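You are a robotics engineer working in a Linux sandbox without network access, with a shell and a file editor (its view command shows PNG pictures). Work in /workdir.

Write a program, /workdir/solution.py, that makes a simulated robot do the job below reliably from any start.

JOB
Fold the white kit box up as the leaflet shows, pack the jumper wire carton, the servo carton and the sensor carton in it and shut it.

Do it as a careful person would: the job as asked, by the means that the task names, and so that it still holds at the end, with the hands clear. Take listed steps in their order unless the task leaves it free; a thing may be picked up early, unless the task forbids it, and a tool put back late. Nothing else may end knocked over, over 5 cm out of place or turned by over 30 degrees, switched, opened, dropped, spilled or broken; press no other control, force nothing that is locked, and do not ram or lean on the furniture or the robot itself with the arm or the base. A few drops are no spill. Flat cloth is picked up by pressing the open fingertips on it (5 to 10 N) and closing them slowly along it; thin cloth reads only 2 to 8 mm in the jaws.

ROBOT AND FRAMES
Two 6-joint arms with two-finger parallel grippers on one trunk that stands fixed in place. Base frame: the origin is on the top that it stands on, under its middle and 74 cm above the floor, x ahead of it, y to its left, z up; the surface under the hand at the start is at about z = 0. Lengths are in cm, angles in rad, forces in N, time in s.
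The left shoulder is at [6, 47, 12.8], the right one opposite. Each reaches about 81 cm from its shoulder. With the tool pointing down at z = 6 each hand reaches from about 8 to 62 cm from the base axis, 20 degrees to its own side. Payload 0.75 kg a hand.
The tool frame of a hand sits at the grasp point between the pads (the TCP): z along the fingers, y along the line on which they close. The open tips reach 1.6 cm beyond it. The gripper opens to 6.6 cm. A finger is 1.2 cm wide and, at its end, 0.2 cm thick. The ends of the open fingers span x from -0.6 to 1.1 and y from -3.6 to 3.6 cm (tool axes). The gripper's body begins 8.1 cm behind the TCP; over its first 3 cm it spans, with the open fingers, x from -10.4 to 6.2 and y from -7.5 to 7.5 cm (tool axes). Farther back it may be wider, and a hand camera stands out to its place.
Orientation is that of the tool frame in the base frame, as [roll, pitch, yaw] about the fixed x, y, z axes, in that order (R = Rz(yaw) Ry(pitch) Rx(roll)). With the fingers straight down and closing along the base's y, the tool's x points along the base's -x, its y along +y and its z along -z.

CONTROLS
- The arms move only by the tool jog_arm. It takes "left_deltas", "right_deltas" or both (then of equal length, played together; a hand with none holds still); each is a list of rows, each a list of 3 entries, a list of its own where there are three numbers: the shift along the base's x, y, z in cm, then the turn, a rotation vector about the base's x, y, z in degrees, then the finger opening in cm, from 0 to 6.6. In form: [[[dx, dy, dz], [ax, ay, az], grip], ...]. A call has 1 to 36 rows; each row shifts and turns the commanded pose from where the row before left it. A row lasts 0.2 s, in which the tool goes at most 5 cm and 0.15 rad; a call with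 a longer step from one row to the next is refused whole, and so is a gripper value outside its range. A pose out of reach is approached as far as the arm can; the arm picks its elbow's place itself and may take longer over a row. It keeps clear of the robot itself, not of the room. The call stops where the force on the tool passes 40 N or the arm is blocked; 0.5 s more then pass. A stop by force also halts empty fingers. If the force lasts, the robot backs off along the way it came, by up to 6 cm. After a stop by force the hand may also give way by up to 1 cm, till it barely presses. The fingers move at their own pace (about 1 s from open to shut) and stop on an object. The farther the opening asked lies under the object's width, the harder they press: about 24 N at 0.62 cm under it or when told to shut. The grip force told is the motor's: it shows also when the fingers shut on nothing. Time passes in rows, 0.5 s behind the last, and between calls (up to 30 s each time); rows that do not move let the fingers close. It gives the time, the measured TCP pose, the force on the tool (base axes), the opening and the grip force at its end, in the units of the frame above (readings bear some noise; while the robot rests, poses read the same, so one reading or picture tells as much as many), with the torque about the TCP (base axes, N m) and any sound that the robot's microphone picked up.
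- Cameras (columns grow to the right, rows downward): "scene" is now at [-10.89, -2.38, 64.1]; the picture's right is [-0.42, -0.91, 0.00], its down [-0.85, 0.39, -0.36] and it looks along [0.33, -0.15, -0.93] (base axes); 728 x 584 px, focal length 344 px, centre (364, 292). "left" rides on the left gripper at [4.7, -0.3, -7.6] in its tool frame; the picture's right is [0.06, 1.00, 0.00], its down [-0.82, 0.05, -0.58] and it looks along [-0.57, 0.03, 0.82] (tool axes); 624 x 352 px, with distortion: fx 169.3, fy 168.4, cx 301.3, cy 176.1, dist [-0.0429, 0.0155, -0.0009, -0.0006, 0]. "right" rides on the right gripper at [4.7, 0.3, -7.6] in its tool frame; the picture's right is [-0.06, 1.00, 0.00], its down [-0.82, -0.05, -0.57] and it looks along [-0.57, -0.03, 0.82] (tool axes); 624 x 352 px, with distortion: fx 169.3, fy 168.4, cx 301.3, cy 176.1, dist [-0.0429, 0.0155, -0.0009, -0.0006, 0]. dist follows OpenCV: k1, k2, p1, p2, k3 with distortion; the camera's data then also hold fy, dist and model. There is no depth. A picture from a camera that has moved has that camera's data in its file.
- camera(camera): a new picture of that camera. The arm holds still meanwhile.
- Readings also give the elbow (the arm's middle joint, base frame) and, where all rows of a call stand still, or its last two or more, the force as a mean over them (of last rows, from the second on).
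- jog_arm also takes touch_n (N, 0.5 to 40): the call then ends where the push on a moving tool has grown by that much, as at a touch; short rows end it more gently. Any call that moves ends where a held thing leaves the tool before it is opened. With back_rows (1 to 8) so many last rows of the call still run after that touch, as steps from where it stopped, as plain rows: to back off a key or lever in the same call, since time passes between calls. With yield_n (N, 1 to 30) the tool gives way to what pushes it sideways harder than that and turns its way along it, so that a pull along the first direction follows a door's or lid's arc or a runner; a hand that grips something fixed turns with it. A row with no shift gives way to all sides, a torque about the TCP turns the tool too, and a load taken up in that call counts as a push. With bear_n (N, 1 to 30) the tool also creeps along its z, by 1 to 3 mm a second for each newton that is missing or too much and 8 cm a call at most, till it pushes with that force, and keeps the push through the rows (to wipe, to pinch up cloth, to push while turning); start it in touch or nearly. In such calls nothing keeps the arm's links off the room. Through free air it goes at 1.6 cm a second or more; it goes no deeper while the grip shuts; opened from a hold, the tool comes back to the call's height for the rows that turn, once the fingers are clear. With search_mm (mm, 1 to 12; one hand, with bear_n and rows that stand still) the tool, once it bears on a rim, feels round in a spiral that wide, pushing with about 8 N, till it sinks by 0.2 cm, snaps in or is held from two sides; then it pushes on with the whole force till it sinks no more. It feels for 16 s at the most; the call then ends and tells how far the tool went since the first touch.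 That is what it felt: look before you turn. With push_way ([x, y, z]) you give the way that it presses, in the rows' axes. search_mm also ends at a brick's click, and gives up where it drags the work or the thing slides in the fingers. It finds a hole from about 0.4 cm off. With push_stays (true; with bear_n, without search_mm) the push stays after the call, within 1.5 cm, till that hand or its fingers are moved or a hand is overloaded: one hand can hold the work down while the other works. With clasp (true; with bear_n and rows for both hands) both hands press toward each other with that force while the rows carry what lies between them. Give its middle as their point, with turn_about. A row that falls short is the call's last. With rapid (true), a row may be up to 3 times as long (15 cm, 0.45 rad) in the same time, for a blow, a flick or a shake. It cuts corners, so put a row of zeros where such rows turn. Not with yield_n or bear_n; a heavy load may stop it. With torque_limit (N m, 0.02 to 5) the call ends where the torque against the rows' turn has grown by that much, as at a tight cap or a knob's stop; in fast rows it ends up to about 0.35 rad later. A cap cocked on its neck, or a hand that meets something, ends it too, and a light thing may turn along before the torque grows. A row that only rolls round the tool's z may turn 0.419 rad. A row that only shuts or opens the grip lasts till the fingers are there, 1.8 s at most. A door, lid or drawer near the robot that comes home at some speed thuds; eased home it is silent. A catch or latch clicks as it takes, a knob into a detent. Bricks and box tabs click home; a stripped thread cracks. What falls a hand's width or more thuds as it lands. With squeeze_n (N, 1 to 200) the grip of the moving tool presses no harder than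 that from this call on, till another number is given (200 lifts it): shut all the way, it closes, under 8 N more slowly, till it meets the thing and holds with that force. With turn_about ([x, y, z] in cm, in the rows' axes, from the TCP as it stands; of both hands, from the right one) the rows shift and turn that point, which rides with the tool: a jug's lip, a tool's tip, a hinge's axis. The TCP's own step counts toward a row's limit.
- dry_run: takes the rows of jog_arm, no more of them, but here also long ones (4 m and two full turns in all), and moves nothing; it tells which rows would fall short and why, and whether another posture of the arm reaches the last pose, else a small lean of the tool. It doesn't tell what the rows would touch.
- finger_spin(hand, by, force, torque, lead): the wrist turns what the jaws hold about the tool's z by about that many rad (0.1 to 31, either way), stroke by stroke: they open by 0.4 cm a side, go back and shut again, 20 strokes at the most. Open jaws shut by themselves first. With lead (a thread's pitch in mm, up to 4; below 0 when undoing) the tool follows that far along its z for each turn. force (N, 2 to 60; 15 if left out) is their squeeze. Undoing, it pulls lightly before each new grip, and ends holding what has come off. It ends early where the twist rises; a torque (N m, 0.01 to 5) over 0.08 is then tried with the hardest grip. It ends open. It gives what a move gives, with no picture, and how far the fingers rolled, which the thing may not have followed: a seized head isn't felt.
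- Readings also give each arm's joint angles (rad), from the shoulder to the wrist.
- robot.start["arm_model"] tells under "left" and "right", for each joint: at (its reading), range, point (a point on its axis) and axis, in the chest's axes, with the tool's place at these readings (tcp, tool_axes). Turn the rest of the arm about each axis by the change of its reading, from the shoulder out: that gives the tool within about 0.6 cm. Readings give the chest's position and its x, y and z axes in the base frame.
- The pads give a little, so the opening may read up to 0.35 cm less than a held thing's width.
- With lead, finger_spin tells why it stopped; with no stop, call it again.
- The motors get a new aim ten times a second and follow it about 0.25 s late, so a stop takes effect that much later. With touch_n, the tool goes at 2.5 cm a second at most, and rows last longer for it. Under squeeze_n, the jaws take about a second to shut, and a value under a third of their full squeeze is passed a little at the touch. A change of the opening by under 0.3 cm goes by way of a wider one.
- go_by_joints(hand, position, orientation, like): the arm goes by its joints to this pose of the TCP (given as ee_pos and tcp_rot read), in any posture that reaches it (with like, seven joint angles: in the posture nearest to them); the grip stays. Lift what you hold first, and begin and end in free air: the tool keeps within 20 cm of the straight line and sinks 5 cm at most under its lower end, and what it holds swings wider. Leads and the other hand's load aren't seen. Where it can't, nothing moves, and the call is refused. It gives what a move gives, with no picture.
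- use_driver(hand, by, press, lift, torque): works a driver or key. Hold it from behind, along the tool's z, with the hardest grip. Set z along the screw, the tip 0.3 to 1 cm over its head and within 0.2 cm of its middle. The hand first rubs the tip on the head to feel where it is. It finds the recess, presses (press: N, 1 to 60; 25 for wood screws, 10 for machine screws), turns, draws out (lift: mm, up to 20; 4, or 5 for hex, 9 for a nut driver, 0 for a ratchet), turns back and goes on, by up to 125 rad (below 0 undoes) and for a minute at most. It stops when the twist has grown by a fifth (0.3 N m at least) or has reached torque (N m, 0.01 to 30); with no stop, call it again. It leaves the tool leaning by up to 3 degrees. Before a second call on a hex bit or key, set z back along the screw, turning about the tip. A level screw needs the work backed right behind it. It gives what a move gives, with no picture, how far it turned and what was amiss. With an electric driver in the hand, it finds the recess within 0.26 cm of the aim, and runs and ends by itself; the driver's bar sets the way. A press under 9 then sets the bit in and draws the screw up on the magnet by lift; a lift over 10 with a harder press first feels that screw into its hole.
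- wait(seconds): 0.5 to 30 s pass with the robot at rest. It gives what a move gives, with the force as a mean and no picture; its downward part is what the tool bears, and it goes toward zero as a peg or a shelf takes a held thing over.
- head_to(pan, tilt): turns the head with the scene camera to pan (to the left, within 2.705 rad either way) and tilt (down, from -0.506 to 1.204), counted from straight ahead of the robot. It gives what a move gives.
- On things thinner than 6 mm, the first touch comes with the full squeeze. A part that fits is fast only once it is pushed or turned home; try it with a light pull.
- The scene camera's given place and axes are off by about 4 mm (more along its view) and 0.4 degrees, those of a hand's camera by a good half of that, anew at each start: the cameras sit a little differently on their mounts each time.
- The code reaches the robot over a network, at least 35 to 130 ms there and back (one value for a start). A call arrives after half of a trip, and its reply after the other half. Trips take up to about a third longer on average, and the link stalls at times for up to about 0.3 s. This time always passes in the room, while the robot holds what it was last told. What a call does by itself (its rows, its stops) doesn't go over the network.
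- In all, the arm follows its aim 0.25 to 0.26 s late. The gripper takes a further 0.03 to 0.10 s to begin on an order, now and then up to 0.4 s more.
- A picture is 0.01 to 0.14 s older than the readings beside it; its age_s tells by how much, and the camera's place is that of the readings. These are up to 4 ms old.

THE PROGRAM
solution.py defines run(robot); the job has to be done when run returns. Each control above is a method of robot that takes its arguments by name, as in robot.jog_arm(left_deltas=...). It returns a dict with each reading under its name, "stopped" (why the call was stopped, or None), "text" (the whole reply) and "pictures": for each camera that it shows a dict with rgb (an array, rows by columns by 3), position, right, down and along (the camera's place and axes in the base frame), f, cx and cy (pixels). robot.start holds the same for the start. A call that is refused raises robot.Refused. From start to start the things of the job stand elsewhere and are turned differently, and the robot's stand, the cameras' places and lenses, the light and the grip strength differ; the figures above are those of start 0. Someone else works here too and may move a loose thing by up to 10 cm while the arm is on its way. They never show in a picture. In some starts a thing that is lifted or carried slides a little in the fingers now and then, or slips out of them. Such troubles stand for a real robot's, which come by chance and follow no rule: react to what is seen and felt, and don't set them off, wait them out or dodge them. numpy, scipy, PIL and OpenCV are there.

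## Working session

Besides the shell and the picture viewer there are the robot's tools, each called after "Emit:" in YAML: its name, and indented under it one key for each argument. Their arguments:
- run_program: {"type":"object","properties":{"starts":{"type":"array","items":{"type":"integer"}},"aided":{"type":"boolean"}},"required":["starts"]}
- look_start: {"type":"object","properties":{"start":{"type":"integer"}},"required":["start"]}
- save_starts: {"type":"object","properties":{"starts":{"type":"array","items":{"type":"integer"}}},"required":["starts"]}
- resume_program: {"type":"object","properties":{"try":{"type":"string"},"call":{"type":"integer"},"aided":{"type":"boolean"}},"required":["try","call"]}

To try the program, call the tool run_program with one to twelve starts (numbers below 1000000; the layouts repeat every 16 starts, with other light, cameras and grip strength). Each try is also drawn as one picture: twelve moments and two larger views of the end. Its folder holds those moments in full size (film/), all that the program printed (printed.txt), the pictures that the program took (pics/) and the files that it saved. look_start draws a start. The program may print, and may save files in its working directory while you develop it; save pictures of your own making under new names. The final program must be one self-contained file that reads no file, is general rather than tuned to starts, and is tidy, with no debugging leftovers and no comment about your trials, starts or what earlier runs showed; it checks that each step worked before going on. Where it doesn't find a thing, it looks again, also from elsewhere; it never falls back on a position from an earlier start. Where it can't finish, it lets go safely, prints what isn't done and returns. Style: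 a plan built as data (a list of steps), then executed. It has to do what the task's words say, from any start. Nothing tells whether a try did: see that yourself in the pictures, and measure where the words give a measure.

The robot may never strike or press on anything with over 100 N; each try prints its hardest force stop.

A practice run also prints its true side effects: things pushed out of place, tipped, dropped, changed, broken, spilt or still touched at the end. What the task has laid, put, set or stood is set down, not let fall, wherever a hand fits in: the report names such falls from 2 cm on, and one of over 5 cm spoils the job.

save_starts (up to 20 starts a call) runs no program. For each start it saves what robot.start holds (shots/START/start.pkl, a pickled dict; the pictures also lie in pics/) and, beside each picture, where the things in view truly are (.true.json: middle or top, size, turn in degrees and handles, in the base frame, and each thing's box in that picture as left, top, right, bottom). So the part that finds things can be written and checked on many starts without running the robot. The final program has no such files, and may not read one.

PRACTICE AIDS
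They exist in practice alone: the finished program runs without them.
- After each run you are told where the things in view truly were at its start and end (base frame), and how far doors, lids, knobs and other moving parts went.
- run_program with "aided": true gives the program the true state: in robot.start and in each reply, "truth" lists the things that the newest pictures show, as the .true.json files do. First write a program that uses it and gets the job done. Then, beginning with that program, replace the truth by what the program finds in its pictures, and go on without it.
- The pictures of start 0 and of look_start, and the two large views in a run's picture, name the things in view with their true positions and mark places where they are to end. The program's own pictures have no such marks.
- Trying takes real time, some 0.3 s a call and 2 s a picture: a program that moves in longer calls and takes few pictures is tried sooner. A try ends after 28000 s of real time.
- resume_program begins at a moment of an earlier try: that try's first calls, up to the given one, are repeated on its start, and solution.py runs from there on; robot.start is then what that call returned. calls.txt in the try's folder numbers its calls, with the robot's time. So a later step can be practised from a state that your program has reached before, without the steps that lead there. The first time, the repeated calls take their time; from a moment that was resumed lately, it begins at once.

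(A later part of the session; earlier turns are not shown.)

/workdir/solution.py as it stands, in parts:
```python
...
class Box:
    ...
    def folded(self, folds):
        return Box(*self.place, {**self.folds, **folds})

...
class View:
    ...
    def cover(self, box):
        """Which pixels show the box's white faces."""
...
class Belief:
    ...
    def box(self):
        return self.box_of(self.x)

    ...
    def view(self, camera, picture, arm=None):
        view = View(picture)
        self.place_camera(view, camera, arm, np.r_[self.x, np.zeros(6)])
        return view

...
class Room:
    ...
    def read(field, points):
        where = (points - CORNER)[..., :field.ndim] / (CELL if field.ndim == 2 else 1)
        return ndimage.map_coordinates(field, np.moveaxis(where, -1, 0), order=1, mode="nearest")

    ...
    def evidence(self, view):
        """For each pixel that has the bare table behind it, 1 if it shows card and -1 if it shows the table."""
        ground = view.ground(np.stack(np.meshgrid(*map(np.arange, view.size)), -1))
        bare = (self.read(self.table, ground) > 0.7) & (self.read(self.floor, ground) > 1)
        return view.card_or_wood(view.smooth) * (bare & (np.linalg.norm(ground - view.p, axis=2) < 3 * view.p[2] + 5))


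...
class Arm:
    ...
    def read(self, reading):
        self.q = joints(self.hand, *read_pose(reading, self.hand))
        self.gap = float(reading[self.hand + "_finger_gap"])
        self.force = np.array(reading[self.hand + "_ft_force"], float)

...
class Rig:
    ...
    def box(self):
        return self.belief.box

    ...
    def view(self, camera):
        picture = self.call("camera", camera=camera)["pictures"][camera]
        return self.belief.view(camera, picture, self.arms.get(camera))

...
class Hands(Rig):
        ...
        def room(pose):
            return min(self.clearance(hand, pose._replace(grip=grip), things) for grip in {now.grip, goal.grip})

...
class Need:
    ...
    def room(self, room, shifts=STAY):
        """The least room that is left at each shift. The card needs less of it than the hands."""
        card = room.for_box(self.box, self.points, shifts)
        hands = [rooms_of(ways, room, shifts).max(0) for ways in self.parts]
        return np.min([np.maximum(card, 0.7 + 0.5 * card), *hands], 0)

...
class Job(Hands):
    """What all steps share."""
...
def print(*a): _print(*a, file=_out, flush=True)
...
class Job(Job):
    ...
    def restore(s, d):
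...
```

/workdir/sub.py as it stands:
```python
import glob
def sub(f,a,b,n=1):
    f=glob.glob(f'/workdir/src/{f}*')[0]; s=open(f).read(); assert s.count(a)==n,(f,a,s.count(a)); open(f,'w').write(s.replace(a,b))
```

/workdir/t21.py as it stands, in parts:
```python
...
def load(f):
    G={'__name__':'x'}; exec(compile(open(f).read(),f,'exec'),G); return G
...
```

```bash
cd /workdir; sed -n 1,96p src/50_hands.py; sed -n 167,185p src/50_hands.py; cat src/70_pack.py
```

```text
# ---------------------------------------------------------------- the hands at work

def other(hand):
    return HANDS[hand == HANDS[0]]


def lifted(pose, height, grip=None):
    return Pose(pose.p + height * Z, pose.R, pose.grip if grip is None else grip)


def sweep(hand, a, b):
    """Poses from a to b with the fingertips going straight and the wrist turning as its joints allow."""
    qa, qb = (joints(hand, pose.p, pose.R) for pose in (a, b))
    n = max(1, math.ceil(max(norm(tip_of(b) - tip_of(a)) / 4, np.abs(qb - qa)[3:].max() / 0.3)))
    axes = [chain(hand, qa + (qb - qa) * (k + 1) / n).R for k in range(n - 1)] + [b.R]
    return [Pose(tip - R @ TIP, R, b.grip) for tip, R in zip(np.linspace(tip_of(a), tip_of(b), n + 1)[1:], axes)]


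def carried(pose, old, new):
    """The pose that stands to the new box as the given one does to the old."""
    return Pose(new.at(old.own(pose.p)), new.R @ old.R.T @ pose.R, pose.grip)


def parked(hand, grip=OPEN):
    return Pose(vec(22, -45 * SIDE[hand], 25), slant(180), grip)


class Hands(Rig):
    """The robot's hands, kept clear of each other and of what stands on the table."""

    def __init__(self, robot):
        super().__init__(robot)
        self.room, self.cartons = Room(np.ones(GROUND.shape[:2], bool), np.zeros(GROUND.shape[:2])), {}

    @property
    def site(self):
        return Site(self.box)

    def fingertip(self, hand, way=None):
        """Where the fingertips are at the box: their middle, or the tip of the finger on that side."""
        pose, site = self.pose(hand), self.site
        across = pose.R[:, 1] * (0 if way is None else np.sign(pose.R[:, 1] @ site.R @ way))
        return site.own(tip_of(pose) + self.arms[hand].gap / 2 * across)

    def clearance(self, hand, pose, things=()):
        return min(between_hands({hand: pose, other(hand): self.pose(other(hand))}), off_things(hand, pose, things),
                   self.room.for_hand(hand, [pose])[0], 1.2 + gripper(pose).points[:, 2].min())

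    def travel(self, hand, goal):
        """Takes a free hand to a pose, by the shortest of several ways that leaves it room."""
        def room(pose):
            return min(self.clearance(hand, pose._replace(grip=grip), things) for grip in {now.grip, goal.grip})

        now, things = self.pose(hand), panel_solids(self.box) + [carton_solid(*one) for one in self.cartons.items()]
        need = min(2.0, room(now) - 0.3, room(goal) - 0.3)
        if self.clearance(hand, goal) < -0.2:
            self.rooms("goal", hand, [goal])  # DEV
            raise Trouble(f"the {hand} hand has no room where it has to go")
        ways, inward = [], SIDE[hand] * Y
        for height, back in itertools.product((0, 9, 13, 18, 26), (0 * X, 8 * inward, 16 * inward, -9 * X)):
            ends = [lifted(pose, max(0, height - tip_of(pose)[2])) for pose in (now, goal)]
            middle = [pose._replace(p=pose.p - back) for pose in ends if back.any()]
            stops = [now, ends[0], *middle, ends[1], goal]
            legs = [sweep(hand, a, b) for a, b in zip(stops, stops[1:]) if norm(a.p - b.p) > 0.01]
            ways.append([*itertools.chain(*legs), goal])
        best = (-99, None)
        for way in sorted(ways, key=lambda way: len(trace(now, way, 4))):
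            least = 99
            for pose in trace(now, way, 2):
                least = min(least, room(pose))
                if least <= best[0]:
                    break
            else:
                best = (least, way)
                if least >= need:
                    break
        if best[0] < min(need, 0.4):
            self.rooms("way", hand, trace(now, best[1], 2))  # DEV
            raise Trouble(f"the {hand} hand has no free way")
        self.move({hand: best[1]}, step=4)
        if not self.arms[hand].known:
            self.anchor(hand)
            self.move({hand: [goal]})

    def stroke(self, hand, *path, step=1.0, push=None, lead=1.0, **options):
        """Moves a hand that touches the work."""
        if min(self.clearance(hand, pose) for pose in path) < min(-0.2, self.clearance(hand, self.pose(hand)) - 0.2):
            self.rooms("work", hand, path)  # DEV
            raise Trouble(f"the {hand} hand has no room for its work")
        self.move({hand: path}, step, {hand: push} if push is not None else None, lead, free=False, **options)

    def assume(self, shape, doubt=4):
        for name, angle in shape.items():
            self.belief.expect(name, angle, doubt if angle else 1)

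        return 0.07 < self.arms[hand].gap < 1.5

    def strain(self):
        return max(norm(arm.force) for arm in self.arms.values())

    def lift(self, hand, height=3.0):
        self.stroke(hand, lifted(self.pose(hand), height))

    def park(self, hand):
        if norm(self.pose(hand).p - parked(hand).p) > 3:
            self.travel(hand, parked(hand, self.arms[hand].aim.grip))

    def back_off(self, hand):
        """Lets go of what the hand holds or presses on, and draws it back along its fingers."""
        pose = self.pose(hand)
        if tip_of(pose)[2] < 16 and self.arms[hand].gap > 0.07:
            pose = pose._replace(grip=min(OPEN, self.arms[hand].gap + 1.5))
        if tip_of(pose)[2] < 16:
            self.move({hand: [pose] * 3 + [pose._replace(p=pose.p - 3 * pose.R[:, 2] + 1.5 * Z)]}, 1.0, free=False)


# ---------------------------------------------------------------- packing and shutting

class Pack(Step):
    """A carton is laid on the box's floor, lengthwise from front to back."""

    def __init__(self, name, u, v):
        self.name, self.place = name, vec(u, v, 2 * HALF)

    def __str__(self):
        return "the " + self.name

    def done(self, job):
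        return self.name in job.packed

    def pose(self, site, end, lean):
        return grasp(Lying(site.at(self.place), site.box.yaw + 90), end, lean, CARTONS[self.name].size[1] + 1)

    def parts(self, job):
        job.bring_out(self.name)
        poses = {(hand, end, lean): [lifted(self.pose(job.site, end, lean), height) for height in (0, CARRY)]
                 for hand in HANDS for end in (0, 180) for lean in LEANS}
        ways = [Way({hand: poses[hand, end, lean]}, room, hand=hand, flip=flip, end=end, lean=lean)
                for hand, flip, lean, room in job.grasps(self.name) for end in (0, 180)]
        if not ways:
            if job.is_inside(job.cartons[self.name]):
                job.packed.add(self.name)
                del job.cartons[self.name]
            raise Trouble("no hand can take it")
        return [ways]

    def do(self, job, way):
        job.pick(way.hand, self.name, way.flip, way.lean)
        job.hover(way.hand, self.pose(job.site, way.end, way.lean)._replace(grip=0), CARRY)
        job.set_down(way.hand, self.pose(job.site, way.end, way.lean))
        laid = find_carton(job.view(way.hand), self.name, self.place[2])
        job.say("   laid", laid and job.site.own(laid.p) - self.place, laid and laid.yaw - job.box.yaw)  # DEV
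        if laid and norm(job.site.own(laid.p) - self.place) > 1.8:
            job.cartons[self.name] = laid
            raise Trouble("it doesn't lie where it should")
        job.packed.add(self.name)


class Lid(Step):
    """One hand holds the box down by its front while the other lifts the lid by its flap and pushes it over. The first
    then cups lid and flap, tucks them in and presses the lid down, while the other backs the box."""

    # The pushing fingertips go under the lid's end and up along its arc; then they slide down the lid's back.
    RAISE = [(32, 1.8), (29.2, 1.8), (28.3, 5.8), (26.3, 9), (22, 11.3), (17, 12), (13, 13), (9, 14), (5.8, 13.6)]
    BREAK = [(7.3, 8.8), (5, 8.5), (2.5, 9), (1, 9.7)]
    AWAY = [(-1, 1.2), (-7, 3), (-8, 12)]  # how the holding hand leaves
    ROUND = [(3, 12), (12, 9), (11.5, 3.8), (9.1, 3.8)]
    TUCK = [(65, 80), (67, 100), (69, 116), (74, 116), (77, 113), (79.5, 110)]  # the lid's angle and the flap's
    DOWN = [(80, -32), (81, -22), (83, -8), (86, 5), (90, 8)]  # the lid's angle and the tool's lean

    def __str__(self):
        return "the lid"

    def done(self, job):
        return job.box.lid_angle > 172

    def shapes(self, site):
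        return [lid(*angles) for angles in ((15, 0), (35, 0), (55, 0), (70, 10), (90, 15), (90, 40), (90, 65))]

    def outcomes(self, site):
        return [lid(0, 0), lid(16, 0), AJAR, lid(80, 75)]

    def hold(self, site, v=0.0, z=0.0):
        axes = slant(90, 0, -42)
        return site.pose(vec(0, v - 7.65, z + 5.4 + sole(axes)), axes, 5)

    def pinch(self, site, way, back, grip):
        flap = site.fold("flap")
        shape = Box(0, 0, 0, {"back": back, "flap": flap})
        return site.pose(shape.on("flap", (0, 32.5, 0)), turn(X, flap + back - 90) @ slant(way.yaw, way.tilt), grip)

    def poke(self, site, v, z):
        return site.pose(vec(0, v, z), slant(-90, 0, 45))

    def cup(self, site, way, top, flap, clear=0.0):
        shape = Box(0, 0, 0, {"back": 89, "lid": top, "flap": flap})
        upper, lower = shape.on("lid", (0, 27.4, -0.35 - clear)), shape.on("flap", (0, 32.7, -0.2 - clear))
        across = upper - lower
        lean = -math.degrees(math.atan2(across[2], across[1]))
        return site.pose((upper + lower) / 2, slant(way.yaw, 0, lean), norm(across))

    def press(self, site, way, top, lean):
        return site.pose(Box(0, 0, 0, lid(89, top)).on("lid", (0, 27.4, -0.35)), slant(way.yaw, 0, lean), 4, Y)

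    def parts(self, job):
        site = job.site
        lifts = [Way({}, AMPLE - (180 - yaw) / 450 - abs(tilt) / 60 - (54 - top) / 30, yaw=yaw, tilt=tilt, top=top)
                 for yaw in (180, 0) for tilt in (0, -20, 20) for top in (54, 46)]
        pushes = [Way({site.back: [self.poke(site, *at) for at in (*self.RAISE[::3], self.BREAK[-1], self.ROUND[-1])]})]
        tucks = [Way({}, AMPLE - (180 - yaw) / 450, yaw=yaw) for yaw in (180, 0)]
        holds = [self.hold(site, *shift) for shift in self.AWAY]
        for lift in lifts:
            lift.poses = {site.back: [self.pinch(site, lift, back, 3) for back in np.linspace(0, lift.top, 4)]}
        for tuck in tucks:
            cups = [self.cup(site, tuck, *at) for at in ((60, 62), *self.TUCK[2::3])]
            tuck.poses = {site.front: [*holds, *cups, self.press(site, tuck, *self.DOWN[-1])]}
        return [lifts, pushes, tucks] if site.fold("back") < 9 else [pushes, tucks]

    def do(self, job, *ways):
        job.press(job.site.front, self.hold(job.site), force=21)
        job.show("held", job.site.front)  # DEV
        for lift in ways[:-2]:
            self.set_ajar(job, lift)
        self.push_over(job)
        self.tuck_in(job, ways[-1])

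    def set_ajar(self, job, way):
        def pose(back, grip=0):
            return self.pinch(job.site, way, back, grip)

        hand = job.site.back
        job.pinch(hand, pose(0, 3))
        job.stroke(hand, *map(pose, np.linspace(4, way.top, 12)), step=1.5)
        job.call("wait", seconds=5)
        job.show("back", *HANDS)  # DEV
        job.assume(lid(16, 0))
        free = pose(20, 3)
        away = free._replace(p=free.p - 4 * free.R[:, 2])
        job.stroke(hand, *map(pose, np.linspace(way.top - 9, 20, 4)), *[free] * 3, away, step=1.5)

    def push_over(self, job):
        pusher, holder = job.site.back, job.site.front
        job.hover(pusher, self.poke(job.site, *self.RAISE[0]), 3)
        pokes, height = [self.poke(job.site, *at) for at in self.RAISE + self.BREAK], job.fingertip(holder)[2]
        for k, pose in enumerate(pokes):
            job.stroke(pusher, pose, step=0.8)
            job.show(f"push {k}", holder)  # DEV
            if job.fingertip(holder)[2] < height - 0.6 and job.arms[holder].force[2] < 10:
                job.stroke(pusher, *pokes[k::-1], step=1.5)
                job.assume(AJAR if k > len(self.RAISE) else lid(25, 5), 10)
                raise Trouble("the box has slid from under the hand")
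        job.assume(lid(90, 58), 2)

    def tuck_in(self, job, way):
        pusher, tucker = job.site.back, job.site.front
        job.stroke(tucker, *[self.hold(job.site, *shift) for shift in self.AWAY], step=2)
        job.belief.slide(-1.3 * job.site.R[:, 1])
        job.belief.loosen({"x": 0.4, "y": 0.7, "yaw": 1, "flap": 3 + 6 * bool(job.mishaps[str(self)])})
        job.stroke(tucker, *sweep(tucker, job.pose(tucker), lifted(self.cup(job.site, way, 60, 62, 0.5), 3)), step=3)
        job.show("at cup", tucker)  # DEV
        if job.look(tucker) < 0.1:
            job.assume(AJAR, 10)
            raise Trouble("it doesn't stand as it should")
        flap = np.clip(job.site.fold("flap"), 45, 63)
        job.stroke(tucker, self.cup(job.site, way, 60, flap - 1, 0.5), self.cup(job.site, way, 64, flap + 1))
        job.show("cupped", tucker)  # DEV
        job.assume(AJAR, 8)
        job.stroke(pusher, *[self.poke(job.site, *at) for at in self.ROUND], step=1.5)
        for angles in self.TUCK:
            job.stroke(tucker, self.cup(job.site, way, *angles), step=0.5)
            job.show(str(angles), *HANDS)  # DEV
        for angles in self.DOWN:
            pose = self.press(job.site, way, *angles)
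            job.stroke(tucker, pose, step=0.6)
            job.show(f"{angles} over {(job.pose(tucker).p - pose.p)[2]:.2f}", tucker, finger=Y)  # DEV
            if angles[0] < 85 and job.arms[tucker].force[2] > 14 and (job.pose(tucker).p - pose.p)[2] > 0.8:
                raise Trouble("its flap has caught on the front wall")
        job.lean_on(tucker, 14)
        job.call("wait", seconds=10)
        job.show("leant", tucker)  # DEV
        gaping = job.fingertip(tucker, Y)[2] > 6.0
        job.assume({**lid(86, 83 if gaping else 93), "flap": 88}, 1.5)
        job.lift(tucker, 8)
        job.stroke(pusher, self.poke(job.site, 13, 5))
```

```bash
cd /workdir; cat > t26.py <<'E'
import pickle, numpy as np, sys, os, glob, cv2, re
os.chdir('/tmp')
src=open('/workdir/solution.py').read(); G={'__name__':'x'}; exec(compile(src,'s','exec'),G); globals().update({k:v for k,v in G.items() if k!='print' and not k.startswith('__')})
from scipy import ndimage
rows=[]
for R in sorted(glob.glob('/workdir/runs/082_start*/')):
    log=pickle.load(open(R+'log.pkl','rb')); H=pickle.load(open(R+'state.pkl','rb'))
    j=Job.__new__(Job); j.restore(H[-1][1]); seen={}
    for L in log:
        if L['cam']!='scene' or 'x1' not in L: continue
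        b=j.belief; b.x,b.P,b.mounts=L['x'].copy(),L['P'].astype(float),L['mounts']
        for name in ('left side','right side','left wing','right wing'):
            if b.box.folds[name]>79 and name not in seen:
                seen[name]=1
                pic=dict(L['pic']); pic['rgb']=cv2.imdecode(pic['rgb'],1); v=b.view('scene',pic,None); votes=j.room.evidence(v)
                c0=v.cover(b.box); out=[]
                for a in (0,20,40,60):
                    c=v.cover(b.box.folded({name:a})); d=c^c0; sg=np.where(c,1,-1)*votes
                    o=ndimage.binary_opening(d,np.ones((3,3)))
                    out.append((sg[d].sum()/(np.abs(votes[d]).sum()+150), sg[o].sum()/(np.abs(votes[o]).sum()+150)))
                print(R[-9:-1],L['n'],name,'%.0f'%b.box.folds[name],'%.0f'%L['true'].get(name,-1),np.round(out,2).T.tolist())
E
python3 t26.py
```

```text
start128 87 right side 92 96 [[-0.66, -0.74, -0.77, -0.74], [-0.67, -0.75, -0.78, -0.74]]
start128 121 left side 93 95 [[-0.68, -0.63, -0.51, -0.11], [-0.74, -0.69, -0.58, -0.04]]
start128 326 left wing 100 100 [[-0.89, -0.87, -0.82, -0.63], [-0.89, -0.87, -0.82, -0.62]]
start128 361 right wing 100 104 [[-0.78, -0.82, -0.83, -0.8], [-0.79, -0.82, -0.83, -0.8]]
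start130 83 right side 93 95 [[-0.52, -0.6, -0.64, -0.57], [-0.55, -0.62, -0.65, -0.57]]
start130 118 left side 93 95 [[-0.62, -0.58, -0.44, -0.03], [-0.69, -0.65, -0.54, -0.11]]
start130 343 left wing 100 100 [[-0.8, -0.78, -0.7, -0.44], [-0.81, -0.78, -0.7, -0.44]]
start130 377 right wing 100 101 [[-0.72, -0.76, -0.77, -0.74], [-0.72, -0.76, -0.77, -0.74]]
start133 49 left side 93 94 [[-0.54, -0.64, -0.67, -0.64], [-0.54, -0.64, -0.68, -0.66]]
start133 96 right side 93 94 [[-0.72, -0.67, -0.54, -0.19], [-0.76, -0.73, -0.6, -0.23]]
start133 329 right wing 100 99 [[-0.87, -0.86, -0.81, -0.61], [-0.87, -0.86, -0.81, -0.6]]
start133 372 left wing 100 101 [[-0.77, -0.81, -0.82, -0.79], [-0.77, -0.81, -0.81, -0.79]]
start134 61 left side 93 94 [[-0.6, -0.54, -0.37, 0.0], [-0.65, -0.59, -0.42, -0.03]]
start134 96 right side 93 96 [[-0.62, -0.73, -0.77, -0.74], [-0.64, -0.75, -0.79, -0.75]]
start134 302 right wing 100 103 [[-0.66, -0.76, -0.78, -0.76], [-0.69, -0.79, -0.79, -0.77]]
start134 329 left wing 100 101 [[-0.74, -0.69, -0.58, -0.09], [-0.74, -0.7, -0.58, -0.11]]
start136 66 right side 93 96 [[-0.56, -0.66, -0.72, -0.67], [-0.63, -0.71, -0.76, -0.7]]
start136 100 left side 93 92 [[-0.69, -0.67, -0.59, -0.34], [-0.76, -0.76, -0.69, -0.46]]
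start136 332 left wing 100 100 [[-0.84, -0.82, -0.74, -0.48], [-0.84, -0.82, -0.74, -0.47]]
start136 366 right wing 100 103 [[-0.74, -0.79, -0.8, -0.77], [-0.75, -0.79, -0.8, -0.77]]
start137 54 right side 93 94 [[-0.16, -0.29, -0.35, -0.25], [-0.19, -0.32, -0.38, -0.23]]
start137 106 left side 93 95 [[-0.53, -0.52, -0.43, -0.15], [-0.56, -0.56, -0.46, -0.2]]
start137 350 right wing 100 99 [[-0.81, -0.82, -0.81, -0.77], [-0.81, -0.82, -0.81, -0.77]]
start137 383 left wing 100 99 [[-0.86, -0.86, -0.84, -0.77], [-0.86, -0.86, -0.84, -0.77]]
start138 83 right side 93 93 [[-0.66, -0.63, -0.51, -0.15], [-0.7, -0.67, -0.55, -0.2]]
start138 114 left side 93 96 [[-0.6, -0.68, -0.73, -0.68], [-0.62, -0.7, -0.74, -0.67]]
start138 367 left wing 100 103 [[-0.7, -0.76, -0.77, -0.74], [-0.72, -0.77, -0.78, -0.75]]
start138 391 right wing 100 99 [[-0.82, -0.81, -0.77, -0.61], [-0.82, -0.81, -0.77, -0.61]]
start139 47 left side 93 96 [[-0.34, -0.51, -0.58, -0.53], [-0.35, -0.53, -0.6, -0.54]]
start139 77 right side 93 96 [[-0.65, -0.58, -0.36, 0.3], [-0.7, -0.64, -0.43, 0.31]]
start139 319 left wing 100 99 [[-0.74, -0.79, -0.8, -0.79], [-0.76, -0.8, -0.81, -0.78]]
start139 344 right wing 100 101 [[-0.89, -0.87, -0.82, -0.65], [-0.89, -0.87, -0.82, -0.64]]
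start140 57 right side 93 94 [[-0.69, -0.62, -0.44, 0.14], [-0.73, -0.68, -0.51, 0.11]]
start140 93 left side 93 96 [[-0.68, -0.78, -0.84, -0.82], [-0.75, -0.83, -0.88, -0.85]]
start140 317 left wing 100 102 [[-0.77, -0.82, -0.83, -0.81], [-0.8, -0.83, -0.84, -0.82]]
start140 352 right wing 100 99 [[-0.89, -0.86, -0.8, -0.45], [-0.89, -0.86, -0.8, -0.45]]
start141 57 right side 93 95 [[-0.33, -0.48, -0.53, -0.46], [-0.35, -0.5, -0.56, -0.47]]
start141 101 left side 93 94 [[-0.68, -0.65, -0.51, -0.11], [-0.72, -0.69, -0.56, -0.14]]
start141 327 left wing 100 102 [[-0.79, -0.76, -0.68, -0.36], [-0.79, -0.76, -0.68, -0.38]]
start141 353 right wing 100 103 [[-0.68, -0.74, -0.75, -0.72], [-0.7, -0.75, -0.75, -0.72]]
start143 147 right side 93 96 [[-0.81, -0.86, -0.87, -0.85], [-0.86, -0.89, -0.91, -0.88]]
start143 182 left side 93 95 [[-0.77, -0.77, -0.72, -0.58], [-0.78, -0.77, -0.73, -0.59]]
start143 394 right wing 100 101 [[-0.8, -0.83, -0.83, -0.81], [-0.8, -0.83, -0.83, -0.81]]
start143 440 left wing 100 103 [[-0.54, -0.44, -0.15, 0.36], [-0.54, -0.44, -0.16, 0.0]]
start153 52 right side 93 93 [[-0.41, -0.51, -0.56, -0.46], [-0.43, -0.53, -0.57, -0.45]]
start153 115 left side 93 94 [[-0.66, -0.66, -0.58, -0.35], [-0.69, -0.68, -0.61, -0.4]]
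```

```bash
cd /workdir; cp -r src bak/c11; python3 - <<'E'
from sub import sub
sub('60', "for angle in (0, 20, 40, 60) if angle < self.rest - 14]", "for angle in (0, 20, 40)]")
E
./mk final; awk 'length>120' solution.py; grep -n "DEV\|REAL\|\.say(\|\.show(\|open(\|pickle" solution.py; wc solution.py; python3 -m pyflakes solution.py 2>/dev/null; sed -n 1,60p fake.py; cp solution.py bak/final2.py
```

```text
        """The ways to take a carton where it lies, or so shifted: hand, flip and lean, with the room that they leave."""
  2315  13970 111236 solution.py
import os
"""offline kinematic run of the whole plan: python3 fake.py [-v] layouts"""
import sys, glob, pickle, time, traceback
src = "".join(l for f in sorted(glob.glob('/workdir/src/[0-9][0-9]_*.py')) for l in open(f) if not l.endswith("# REAL\n"))
exec(compile(src, 'solution', 'exec'))
np.set_printoptions(precision=1, suppress=True, linewidth=200)
ROOMS = pickle.load(open('/workdir/rooms.pkl', 'rb')); V = '-v' in sys.argv
_print = print; OUT = []
def print(*a): OUT.append(" ".join(map(str, a)))
def find_carton(view, name, base=0): return A.cartons.get(name)
class Job(Job):
    things = {}; rows = 0; moved = 0; asides = 0
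    def __init__(s, robot): super().__init__(robot); globals()['A'] = s
    def begin(s):
        c, yaw, L, table, H = s.robot.layout; s.room = Room(table, H); s.belief.x[:3] = c[0], c[1], yaw; s.cartons = {n: Lying(*l) for n, l in L.items()}
        for h in HANDS: s.move({h: [parked(h)]}); s.arms[h].known = True
        for h in HANDS: s.calibrate(h)
    def call(s, control, **a): return s.reply
    def look(s, cam, shapes=(), **k):
        if shapes: s.assume(shapes[-1])
        return 1
    def view(s, cam): pass
    def bear(s, *a): pass
    def has_card(s, h): return True
    def lean_on(s, *a): pass
    def locate(s, shapes=()):
        for h in HANDS: s.park(h)
        s.belief.x[:3] += RNG.normal(size=3) * (0.3, 0.3, 0.8)
    def carry_box(s, *a): s.moved += 1; super().carry_box(*a)
    def put_aside(s, *a): s.asides += 1; super().put_aside(*a)
    def show(s, *a, **k):
        if a[0] == "shut": s.clicks += 1
    def say(s, *a):
        if V: print(*a)
    def rooms(s, tag, h, poses):
        o = other(h); print("   room", tag, h, "hands %.1f room %.1f spare %.2f low %.1f things %.1f" % (min(between_hands({h: p, o: s.pose(o)}) for p in poses), s.room.for_hand(h, poses)[0], min(spare(joints(h, p.p, p.R)) for p in poses), min(gripper(p).points[:, 2].min() for p in poses), min(off_things(h, p, panel_solids(s.box)) for p in poses)), "tip", s.site.own(tip_of(poses[-1])), [f.name + str(f.lineno) for f in traceback.extract_stack()[-5:-1]])
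    def pick(s, hand, name, *a): s.width = CARTONS[name].size[1]; super().pick(hand, name, *a); 
    def set_down(s, *a): super().set_down(*a); s.width = 0
    width = 0
    def move(s, paths, step=3.0, push=None, lead=1.0, free=True, **o):
        for h, p in paths.items():
            path = trace(s.pose(h), list(p), step); s.rows += len(path) + 3
            if min(spare(joints(h, q.p, q.R)) for q in path) < -0.03: raise Trouble("reach " + str([f.name + str(f.lineno) for f in traceback.extract_stack()[-5:-1]]))
            a = s.arms[h]; a.q = joints(h, path[-1].p, path[-1].R); a.aim = path[-1]; a.gap = max(s.width, path[-1].grip)
            a.push = np.zeros(3) if not push else np.reshape(push[h], (-1, 3))[-1]
Belief.touch = lambda *a: None
TRIES = 2; RNG = np.random.default_rng(int(os.environ.get('SEED', 0)))
class Bot:
    class Refused(Exception): pass
def sim(k):
    OUT.clear(); r = Bot(); r.start = pickle.load(open(f'/workdir/shots/{k}/start.pkl', 'rb')); r.layout = ROOMS[k]; t0 = time.time()
    try: run(r)
    except Exception: print(traceback.format_exc()[-700:])
    return f"-- {k}: {A.moved} moves {A.asides} asides {A.rows / 5:.0f}s cpu {time.time() - t0:.0f}s " + "\n".join(o[:230] for o in OUT)
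if __name__ == "__main__":
    import multiprocessing as mp
    for o in mp.Pool(2).imap(sim, [int(a) for a in sys.argv[1:] if a != '-v'] or range(16)): _print(o, flush=True)
```

Emit:
run_program:
  starts: [144,145,147,148,151,152,154,156,158,159,169,162]
  aided: false

```text
start 144: the program ran to its end; ended at 1191 s after 460 calls; force stops 1, the hardest at 40 N; side effects: none; picture: runs/084_start144/film.png
truly, at the start (base frame, cm): white kit box middle [19.4, 6.6, 0.2], turned 23.0 degrees; jumper wire carton middle [11.9, -18.2, 0.9], turned -110.0 degrees; white kit box inside top [19.3, 6.7, 0.3], turned 23.0 degrees; servo carton middle [0.5, -18.0, 1.0], turned -83.0 degrees; sensor carton middle [7.7, -30.9, 1.0], turned -67.0 degrees; white kit box right front ear middle [34.6, 0.9, 0.2], turned to -0.0 degrees (shut 90.0, open 0.0); white kit box front wall middle [23.8, -3.7, 0.2], turned to -0.0 degrees (shut 90.0, open 0.0); white kit box wall top middle [25.0, -6.4, 0.2], turned to -0.0 degrees (shut 90.0, open 0.0); white kit box inner wall middle [26.1, -9.0, 0.2], turned to -0.0 degrees (shut 90.0, open 0.0); white kit box right side middle [30.1, 11.3, 0.2], turned to 0.0 degrees (shut 90.0, open 0.0); white kit box left front ear middle [13.1, -8.4, 0.2], turned to -0.0 degrees (shut 90.0, open 0.0); white kit box left side middle [8.6, 1.9, 0.2], turned to 0.0 degrees (shut 90.0, open 0.0); label printer power button middle [48.1, -40.2, 8.3], slid to -0.0 (shut 0.0, open 0.2); white kit box right back ear middle [25.7, 21.5, 0.2], turned to 0.0 degrees (shut 90.0, open 0.0); white kit box back wall middle [14.9, 16.9, 0.2], turned to -0.0 degrees (shut 90.0, open 0.0); box leaflet middle [44.9, 23.7, 13.3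], turned -84.0 degrees
truly, at the end (base frame, cm): white kit box middle [21.0, -7.5, 0.2], turned -5.0 degrees; white kit box inside top [21.0, -7.3, 0.3], turned -5.0 degrees; label printer power button middle [48.1, -40.2, 8.3], slid to -0.0 (shut 0.0, open 0.2); box leaflet middle [44.9, 23.7, 13.3], turned -84.0 degrees; white kit box wall top middle [20.3, -15.8, 5.2], turned to 94.9 degrees (shut 90.0, open 0.0); white kit box front wall middle [20.3, -16.1, 2.7], turned to 89.5 degrees (shut 90.0, open 0.0); white kit box inner wall middle [20.3, -15.4, 2.7], turned to 84.3 degrees (shut 90.0, open 0.0); white kit box lid flap middle [20.4, -15.0, 2.7], turned to 85.8 degrees (shut 90.0, open 0.0); label printer middle [56.9, -37.0, 6.5], turned -92.0 degrees; white kit box lid middle [21.0, -6.8, 5.0], turned to 93.9 degrees (shut 90.0, open 0.0); white kit box right side middle [30.1, -8.2, 2.7], turned to 90.2 degrees (shut 90.0, open 0.0); white kit box right lid wing middle [29.3, -7.7, 3.1], turned to 100.6 degrees (shut 90.0, open 0.0)
truly, parts that move: white kit box right front ear turns from 90 (shut) to 0 (open) degrees: -0 at the start, -76.2 to 150.8 on the way, 89.6 at the end; white kit box front wall turns from 90 (shut) to 0 (open) degrees: -0 at the start, -0.2 to 90.5 on the way, 89.5 at the end; white kit box wall top turns from 90 (shut) to 0 (open) degrees: -0 at the start, -0 to 97.6 on the way, 94.9 at the end; white kit box inner wall turns from 90 (shut) to 0 (open) degrees: -0 at the start, -1.3 to 111.1 on the way, 84.3 at the end; white kit box right side turns from 90 (shut) to 0 (open) degrees: 0 at the start, 0 to 160.2 on the way, 90.2 at the end; white kit box left front ear turns from 90 (shut) to 0 (open) degrees: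 -0 at the start, -72.8 to 150.5 on the way, 89.6 at the end; white kit box left side turns from 90 (shut) to 0 (open) degrees: 0 at the start, 0 to 159.1 on the way, 90.2 at the end; label printer power button slides from 0 (shut) to 2 (open) mm: -0 at the start, -0 to -0 on the way, -0 at the end
Trouble with the front wall: a move was stopped (stopped in row 3 (right hand): the force on the tool passed its limit at 40 N (the readings are from after the stop); the commanded pose is now the measured one).
The box is folded, packed and shut.

start 145: the program ran to its end; ended at 1272 s after 504 calls; force stops 1, the hardest at 45 N; side effects: none; picture: runs/084_start145/film.png
truly, at the start (base frame, cm): white kit box middle [12.0, -20.1, 0.2], turned -157.0 degrees; jumper wire carton middle [14.5, 23.1, 0.9], turned -7.0 degrees; white kit box inside top [12.1, -20.2, 0.3], turned -157.0 degrees; servo carton middle [21.1, 3.2, 1.0], turned -105.0 degrees; sensor carton middle [13.0, 10.6, 1.0], turned 10.0 degrees; white kit box left front ear middle [18.5, -5.2, 0.2], turned to -0.0 degrees (shut 90.0, open 0.0); white kit box left lid wing middle [30.4, -36.5, 0.2], turned to 0.0 degrees (shut 90.0, open 0.0); white kit box left back ear middle [27.1, -25.9, 0.2], turned to 0.0 degrees (shut 90.0, open 0.0); white kit box left side middle [22.8, -15.6, 0.2], turned to 0.0 degrees (shut 90.0, open 0.0); white kit box wall top middle [6.6, -7.0, 0.2], turned to -0.0 degrees (shut 90.0, open 0.0); white kit box lid middle [20.4, -40.3, 0.2], turned to 0.0 degrees (shut 90.0, open 0.0); white kit box inner wall middle [5.5, -4.4, 0.2], turned to -0.0 degrees (shut 90.0, open 0.0); white kit box front wall middle [7.7, -9.7, 0.2], turned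 to -0.0 degrees (shut 90.0, open 0.0); white kit box back wall middle [16.3, -30.4, 0.2], turned to -0.0 degrees (shut 90.0, open 0.0); white kit box lid flap middle [24.3, -49.8, 0.2], turned to 0.0 degrees (shut 90.0, open 0.0); white kit box right back ear middle [5.5, -34.9, 0.2], turned to 0.0 degrees (shut 90.0, open 0.0)
truly, at the end (base frame, cm): white kit box middle [22.2, 7.2, 0.2], turned -177.0 degrees; white kit box inside top [22.2, 7.0, 0.3], turned -177.0 degrees; white kit box wall top middle [21.7, 15.5, 5.2], turned to 94.9 degrees (shut 90.0, open 0.0); white kit box front wall middle [21.7, 15.8, 2.7], turned to 89.5 degrees (shut 90.0, open 0.0); white kit box inner wall middle [21.7, 15.1, 2.7], turned to 84.3 degrees (shut 90.0, open 0.0); white kit box lid flap middle [21.7, 14.7, 2.5], turned to 85.2 degrees (shut 90.0, open 0.0); white kit box lid middle [22.2, 6.5, 4.9], turned to 94.5 degrees (shut 90.0, open 0.0); white kit box left side middle [31.3, 7.7, 2.7], turned to 90.2 degrees (shut 90.0, open 0.0)
truly, parts that move: white kit box left front ear turns from 90 (shut) to 0 (open) degrees: -0 at the start, -73.6 to 150.3 on the way, 89.6 at the end; white kit box left lid wing turns from 90 (shut) to 0 (open) degrees: 0 at the start, 0 to 168.1 on the way, 100.7 at the end; white kit box left back ear turns from 90 (shut) to 0 (open) degrees: 0 at the start, -73.6 to 150.9 on the way, 89.5 at the end; white kit box left side turns from 90 (shut) to 0 (open) degrees: 0 at the start, 0 to 159.3 on the way, 90.2 at the end; white kit box wall top turns from 90 (shut) to 0 (open) degrees: -0 at the start, -0 to 97.3 on the way, 94.9 at the end; white kit box lid turns from 90 (shut) to 0 (open) degrees: 0 at the start, -0.6 to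 94.6 on the way, 94.5 at the end; white kit box inner wall turns from 90 (shut) to 0 (open) degrees: -0 at the start, -0 to 110.1 on the way, 84.3 at the end; white kit box front wall turns from 90 (shut) to 0 (open) degrees: -0 at the start, -0.1 to 90.6 on the way, 89.5 at the end
Trouble with the far side: the servo carton isn't where it was.
Trouble with the front wall: a move was stopped (stopped in row 3 (left hand): the force on the tool passed its limit at 45 N (the readings are from after the stop); the commanded pose is now the measured one).
The box is folded, packed and shut.

start 147: the program ran to its end; ended at 1190 s after 470 calls; force stops 0; side effects: none; picture: runs/084_start147/film.png
truly, at the start (base frame, cm): white kit box middle [2.7, 16.0, 0.2], turned -1.0 degrees; jumper wire carton middle [12.3, -14.5, 0.9], turned 128.0 degrees; white kit box inside top [2.7, 16.2, 0.3], turned -1.0 degrees; servo carton middle [1.5, -11.5, 1.0], turned 18.0 degrees; sensor carton middle [26.1, 2.4, 1.0], turned -97.0 degrees; box leaflet middle [44.7, 7.4, 13.3], turned -84.0 degrees; white kit box right front ear middle [14.3, 4.6, 0.2], turned to -0.0 degrees (shut 90.0, open 0.0); white kit box right side middle [14.5, 15.9, 0.2], turned to 0.0 degrees (shut 90.0, open 0.0); white kit box right lid wing middle [13.6, 38.1, 0.2], turned to 0.0 degrees (shut 90.0, open 0.0); white kit box wall top middle [2.6, 1.9, 0.2], turned to -0.0 degrees (shut 90.0, open 0.0); white kit box inner wall middle [2.6, -1.0, 0.2], turned to -0.0 degrees (shut 90.0, open 0.0); white kit box front wall middle [2.6, 4.8, 0.2], turned to -0.0 degrees (shut 90.0, open 0.0); white kit box right back ear middle [14.5, 27.0, 0.2], turned to 0.0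 degrees (shut 90.0, open 0.0); white kit box lid middle [2.9, 37.9, 0.2], turned to 0.0 degrees (shut 90.0, open 0.0); white kit box back wall middle [2.8, 27.2, 0.2], turned to -0.0 degrees (shut 90.0, open 0.0); label printer middle [51.9, -32.0, 6.5], turned -92.0 degrees
truly, at the end (base frame, cm): white kit box middle [20.7, -7.6, 0.2], turned -1.0 degrees; white kit box inside top [20.7, -7.4, 0.3], turned -1.0 degrees; label printer power button middle [43.1, -35.2, 8.3], slid to -0.0 (shut 0.0, open 0.2); white kit box wall top middle [20.6, -15.9, 5.2], turned to 94.8 degrees (shut 90.0, open 0.0); white kit box front wall middle [20.6, -16.2, 2.7], turned to 89.5 degrees (shut 90.0, open 0.0); white kit box inner wall middle [20.6, -15.5, 2.7], turned to 84.4 degrees (shut 90.0, open 0.0); white kit box lid flap middle [20.6, -15.1, 2.6], turned to 85.7 degrees (shut 90.0, open 0.0); label printer middle [51.9, -32.0, 6.5], turned -92.0 degrees; white kit box lid middle [20.7, -6.9, 5.0], turned to 94.0 degrees (shut 90.0, open 0.0); white kit box right side middle [29.8, -7.7, 2.7], turned to 90.2 degrees (shut 90.0, open 0.0); white kit box right lid wing middle [29.0, -7.3, 3.0], turned to 100.4 degrees (shut 90.0, open 0.0); white kit box left side middle [11.6, -7.4, 2.7], turned to 90.2 degrees (shut 90.0, open 0.0); white kit box left lid wing middle [12.3, -7.0, 3.0], turned to 98.3 degrees (shut 90.0, open 0.0)
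truly, parts that move: white kit box right front ear turns from 90 (shut) to 0 (open) degrees: -0 at the start, -73 to 149.4 on the way, 89.6 at the end; white kit box right side turns from 90 (shut) to 0 (open) degrees: 0 at the start, 0 to 159.2 on the way, 90.2 at the end; white kit box right lid wing turns from 90 (shut) to 0 (open) degrees: 0 at the start, 0 to 167.7 on the way, 100.4 at the end; white kit box wall top turns from 90 (shut) to 0 (open) degrees: -0 at the start, -0 to 97.5 on the way, 94.8 at the end; white kit box inner wall turns from 90 (shut) to 0 (open) degrees: -0 at the start, -0 to 110.9 on the way, 84.4 at the end; white kit box front wall turns from 90 (shut) to 0 (open) degrees: -0 at the start, -0.1 to 90.5 on the way, 89.5 at the end; white kit box right back ear turns from 90 (shut) to 0 (open) degrees: 0 at the start, -73 to 151.8 on the way, 89.5 at the end; white kit box lid turns from 90 (shut) to 0 (open) degrees: 0 at the start, -0.6 to 94 on the way, 94 at the end
Trouble with the far front ear: the jumper wire carton isn't where it was.
The box is folded, packed and shut.

start 148: the program ran to its end; ended at 1177 s after 450 calls; force stops 0; side effects: none; picture: runs/084_start148/film.png
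truly, at the start (base frame, cm): white kit box middle [11.0, -17.4, 0.2], turned 172.0 degrees; jumper wire carton middle [14.4, 15.8, 0.9], turned -82.0 degrees; white kit box inside top [11.0, -17.6, 0.3], turned 172.0 degrees; servo carton middle [23.2, 10.0, 1.0], turned -98.0 degrees; sensor carton middle [0.9, 11.0, 1.0], turned 93.0 degrees; white kit box left front ear middle [24.2, -7.9, 0.2], turned to -0.0 degrees (shut 90.0, open 0.0); white kit box left side middle [22.6, -19.1, 0.2], turned to 0.0 degrees (shut 90.0, open 0.0); white kit box inner wall middle [13.4, -0.6, 0.2], turned to -0.0 degrees (shut 90.0, open 0.0); white kit box left back ear middle [21.0, -30.1, 0.2], turned to 0.0 degrees (shut 90.0, open 0.0); white kit box wall top middle [13.0, -3.4, 0.2], turned to -0.0 degrees (shut 90.0, open 0.0); white kit box front wall middle [12.6, -6.3, 0.2], turned to -0.0 degrees (shut 90.0, open 0.0); white kit box back wall middle [9.4, -28.5, 0.2], turned to -0.0 degrees (shut 90.0, open 0.0); white kit box left lid wing middle [18.4, -40.9, 0.2], turned to 0.0 degrees (shut 90.0, open 0.0); white kit box right front ear middle [1.0, -4.6, 0.2], turned to -0.0 degrees (shut 90.0, open 0.0); white kit box right side middle [-0.6, -15.7, 0.2], turned to 0.0 degrees (shut 90.0, open 0.0); white kit box lid middle [7.9, -39.1, 0.2], turned to 0.0 degrees (shut 90.0, open 0.0)
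truly, at the end (base frame, cm): white kit box middle [21.2, 7.9, 0.2], turned -177.0 degrees; white kit box inside top [21.2, 7.7, 0.3], turned -177.0 degrees; white kit box wall top middle [20.8, 16.2, 5.2], turned to 94.8 degrees (shut 90.0, open 0.0); white kit box front wall middle [20.8, 16.6, 2.7], turned to 89.5 degrees (shut 90.0, open 0.0); white kit box inner wall middle [20.8, 15.8, 2.7], turned to 84.4 degrees (shut 90.0, open 0.0); white kit box lid flap middle [20.8, 15.4, 2.9], turned to 86.5 degrees (shut 90.0, open 0.0); white kit box lid middle [21.2, 7.2, 5.1], turned to 93.2 degrees (shut 90.0, open 0.0); white kit box left side middle [30.4, 8.3, 2.7], turned to 89.9 degrees (shut 90.0, open 0.0); white kit box right lid wing middle [12.9, 7.1, 3.2], turned to 100.6 degrees (shut 90.0, open 0.0); white kit box right side middle [12.1, 7.4, 2.7], turned to 89.9 degrees (shut 90.0, open 0.0)
truly, parts that move: white kit box left front ear turns from 90 (shut) to 0 (open) degrees: -0 at the start, -72.2 to 150 on the way, 89.6 at the end; white kit box left side turns from 90 (shut) to 0 (open) degrees: 0 at the start, 0 to 158.9 on the way, 89.9 at the end; white kit box inner wall turns from 90 (shut) to 0 (open) degrees: -0 at the start, -1.1 to 109.8 on the way, 84.4 at the end; white kit box left back ear turns from 90 (shut) to 0 (open) degrees: 0 at the start, -72.2 to 151.7 on the way, 89.5 at the end; white kit box wall top turns from 90 (shut) to 0 (open) degrees: -0 at the start, -0 to 97.7 on the way, 94.8 at the end; white kit box front wall turns from 90 (shut) to 0 (open) degrees: -0 at the start, -0.1 to 90.5 on the way, 89.5 at the end; white kit box back wall turns from 90 (shut) to 0 (open) degrees: -0 at the start, -1 to 90.5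 on the way, 87.6 at the end; white kit box left lid wing turns from 90 (shut) to 0 (open) degrees: 0 at the start, 0 to 166.5 on the way, 99.7 at the end
The box is folded, packed and shut.

start 151: the program ran to its end; ended at 1139 s after 455 calls; force stops 0; side effects: none; picture: runs/084_start151/film.png
truly, at the start (base frame, cm): white kit box middle [17.9, 11.6, 0.2], turned 4.0 degrees; jumper wire carton middle [17.7, -15.2, 0.9], turned -75.0 degrees; white kit box inside top [17.9, 11.8, 0.3], turned 4.0 degrees; servo carton middle [28.2, -17.9, 1.0], turned 138.0 degrees; sensor carton middle [1.0, -11.7, 1.0], turned 171.0 degrees; white kit box right side middle [29.6, 12.4, 0.2], turned to 0.0 degrees (shut 90.0, open 0.0); box leaflet middle [52.1, 13.6, 13.3], turned -103.0 degrees; white kit box right front ear middle [30.4, 1.2, 0.2], turned to -0.0 degrees (shut 90.0, open 0.0); white kit box right back ear middle [28.9, 23.5, 0.2], turned to 0.0 degrees (shut 90.0, open 0.0); white kit box front wall middle [18.7, 0.4, 0.2], turned to -0.0 degrees (shut 90.0, open 0.0); white kit box back wall middle [17.2, 22.8, 0.2], turned to -0.0 degrees (shut 90.0, open 0.0); white kit box wall top middle [18.9, -2.5, 0.2], turned to -0.0 degrees (shut 90.0, open 0.0); white kit box inner wall middle [19.1, -5.3, 0.2], turned to -0.0 degrees (shut 90.0, open 0.0); white kit box right lid wing middle [27.1, 34.5, 0.2], turned to 0.0 degrees (shut 90.0, open 0.0); white kit box left side middle [6.2, 10.8, 0.2], turned to 0.0 degrees (shut 90.0, open 0.0); white kit box lid middle [16.5, 33.5, 0.2], turned to 0.0 degrees (shut 90.0, open 0.0)
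truly, at the end (base frame, cm): white kit box middle [21.7, -6.3, 0.2], turned -3.0 degrees; white kit box inside top [21.7, -6.1, 0.3], turned -3.0 degrees; label printer power button middle [48.1, -40.2, 8.3], slid to -0.0 (shut 0.0, open 0.2); white kit box wall top middle [21.3, -14.6, 5.2], turned to 94.9 degrees (shut 90.0, open 0.0); white kit box front wall middle [21.3, -15.0, 2.7], turned to 89.5 degrees (shut 90.0, open 0.0); white kit box inner wall middle [21.3, -14.2, 2.7], turned to 84.3 degrees (shut 90.0, open 0.0); white kit box lid flap middle [21.3, -13.8, 2.6], turned to 85.7 degrees (shut 90.0, open 0.0); label printer middle [56.9, -37.0, 6.5], turned -92.0 degrees; white kit box lid middle [21.8, -5.6, 5.0], turned to 94.1 degrees (shut 90.0, open 0.0); white kit box right side middle [30.9, -6.8, 2.7], turned to 90.1 degrees (shut 90.0, open 0.0); white kit box right lid wing middle [30.1, -6.3, 3.0], turned to 101.2 degrees (shut 90.0, open 0.0)
truly, parts that move: white kit box right side turns from 90 (shut) to 0 (open) degrees: 0 at the start, 0 to 159.9 on the way, 90.1 at the end; white kit box right front ear turns from 90 (shut) to 0 (open) degrees: -0 at the start, -75.3 to 150.6 on the way, 89.6 at the end; white kit box right back ear turns from 90 (shut) to 0 (open) degrees: 0 at the start, -75.3 to 151.5 on the way, 89.5 at the end; white kit box front wall turns from 90 (shut) to 0 (open) degrees: -0 at the start, -0.1 to 90.5 on the way, 89.5 at the end; white kit box back wall turns from 90 (shut) to 0 (open) degrees: -0 at the start, -1.1 to 90.5 on the way, 87.7 at the end; white kit box wall top turns from 90 (shut) to 0 (open) degrees: -0 at the start, -0 to 97.6 on the way, 94.9 at the end; white kit box inner wall turns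 from 90 (shut) to 0 (open) degrees: -0 at the start, -1.1 to 110.3 on the way, 84.3 at the end; white kit box right lid wing turns from 90 (shut) to 0 (open) degrees: 0 at the start, 0 to 169 on the way, 101.2 at the end
The box is folded, packed and shut.

start 152: the program ran to its end; ended at 1242 s after 486 calls; force stops 0; side effects: none; picture: runs/084_start152/film.png
truly, at the start (base frame, cm): white kit box middle [16.2, 4.1, 0.2], turned 2.0 degrees; jumper wire carton middle [15.5, -23.6, 0.9], turned 105.0 degrees; white kit box inside top [16.2, 4.3, 0.3], turned 2.0 degrees; servo carton middle [3.6, -19.5, 1.0], turned -101.0 degrees; sensor carton middle [27.7, -23.1, 1.0], turned 96.0 degrees; label printer power button middle [48.1, -40.2, 8.3], slid to -0.0 (shut 0.0, open 0.2); label printer middle [56.9, -37.0, 6.5], turned -92.0 degrees; box leaflet middle [43.9, 20.5, 13.3], turned -102.0 degrees; white kit box right lid wing middle [25.9, 26.8, 0.2], turned to 0.0 degrees (shut 90.0, open 0.0); tape dispenser middle [62.5, 60.0, 3.6], turned -87.0 degrees; white kit box lid flap middle [14.8, 36.2, 0.2], turned to 0.0 degrees (shut 90.0, open 0.0); white kit box lid middle [15.2, 26.0, 0.2], turned to -0.0 degrees (shut 90.0, open 0.0); white kit box right back ear middle [27.4, 15.7, 0.2], turned to 0.0 degrees (shut 90.0, open 0.0); white kit box inner wall middle [16.9, -12.9, 0.2], turned to 0.0 degrees (shut 90.0, open 0.0); white kit box right front ear middle [28.3, -6.7, 0.2], turned to -0.0 degrees (shut 90.0, open 0.0); white kit box wall top middle [16.8, -10.0, 0.2], turned to 0.0 degrees (shut 90.0, open 0.0)
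truly, at the end (base frame, cm): white kit box inside top [20.0, -14.5, 0.3], turned 3.0 degrees; white kit box wall top middle [20.5, -23.0, 5.2], turned to 94.8 degrees (shut 90.0, open 0.0); white kit box front wall middle [20.5, -23.3, 2.7], turned to 89.5 degrees (shut 90.0, open 0.0); label printer power button middle [48.1, -40.2, 8.3], slid to -0.0 (shut 0.0, open 0.2); white kit box inner wall middle [20.4, -22.6, 2.7], turned to 84.3 degrees (shut 90.0, open 0.0); white kit box lid flap middle [20.4, -22.1, 2.6], turned to 85.7 degrees (shut 90.0, open 0.0); box leaflet middle [44.0, 20.5, 13.3], turned -102.0 degrees; white kit box lid middle [20.0, -13.9, 5.0], turned to 94.0 degrees (shut 90.0, open 0.0); white kit box right lid wing middle [28.2, -13.7, 3.1], turned to 102.8 degrees (shut 90.0, open 0.0); white kit box right side middle [29.1, -14.1, 2.7], turned to 90.2 degrees (shut 90.0, open 0.0); white kit box left lid wing middle [11.6, -14.7, 3.0], turned to 99.8 degrees (shut 90.0, open 0.0); white kit box left side middle [10.9, -15.1, 2.7], turned to 90.1 degrees (shut 90.0, open 0.0); label printer middle [56.9, -37.0, 6.5], turned -92.0 degrees; white kit box back wall middle [19.5, -5.9, 2.7], turned to 87.7 degrees (shut 90.0, open 0.0)
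truly, parts that move: label printer power button slides from 0 (shut) to 2 (open) mm: -0 at the start, -0 to -0 on the way, -0 at the end; white kit box right lid wing turns from 90 (shut) to 0 (open) degrees: 0 at the start, 0 to 171.9 on the way, 102.8 at the end; white kit box lid flap turns from 90 (shut) to 0 (open) degrees: 0 at the start, 0 to 125.3 on the way, 85.7 at the end; white kit box lid turns from 90 (shut) to 0 (open) degrees: -0 at the start, -0.3 to 94.2 on the way, 94 at the end; white kit box right back ear turns from 90 (shut) to 0 (open) degrees: 0 at the start, -73.6 to 151.4 on the way, 89.6 at the end; white kit box inner wall turns from 90 (shut) to 0 (open) degrees: 0 at the start, -1 to 108.7 on the way, 84.3 at the end; white kit box right front ear turns from 90 (shut) to 0 (open) degrees: -0 at the start, -73.6 to 150.1 on the way, 89.6 at the end; white kit box wall top turns from 90 (shut) to 0 (open) degrees: 0 at the start, -0.3 to 97.6 on the way, 94.8 at the end
The box is folded, packed and shut.

start 154: the program ran to its end; ended at 1439 s after 578 calls; force stops 0; side effects: none; picture: runs/084_start154/film.png
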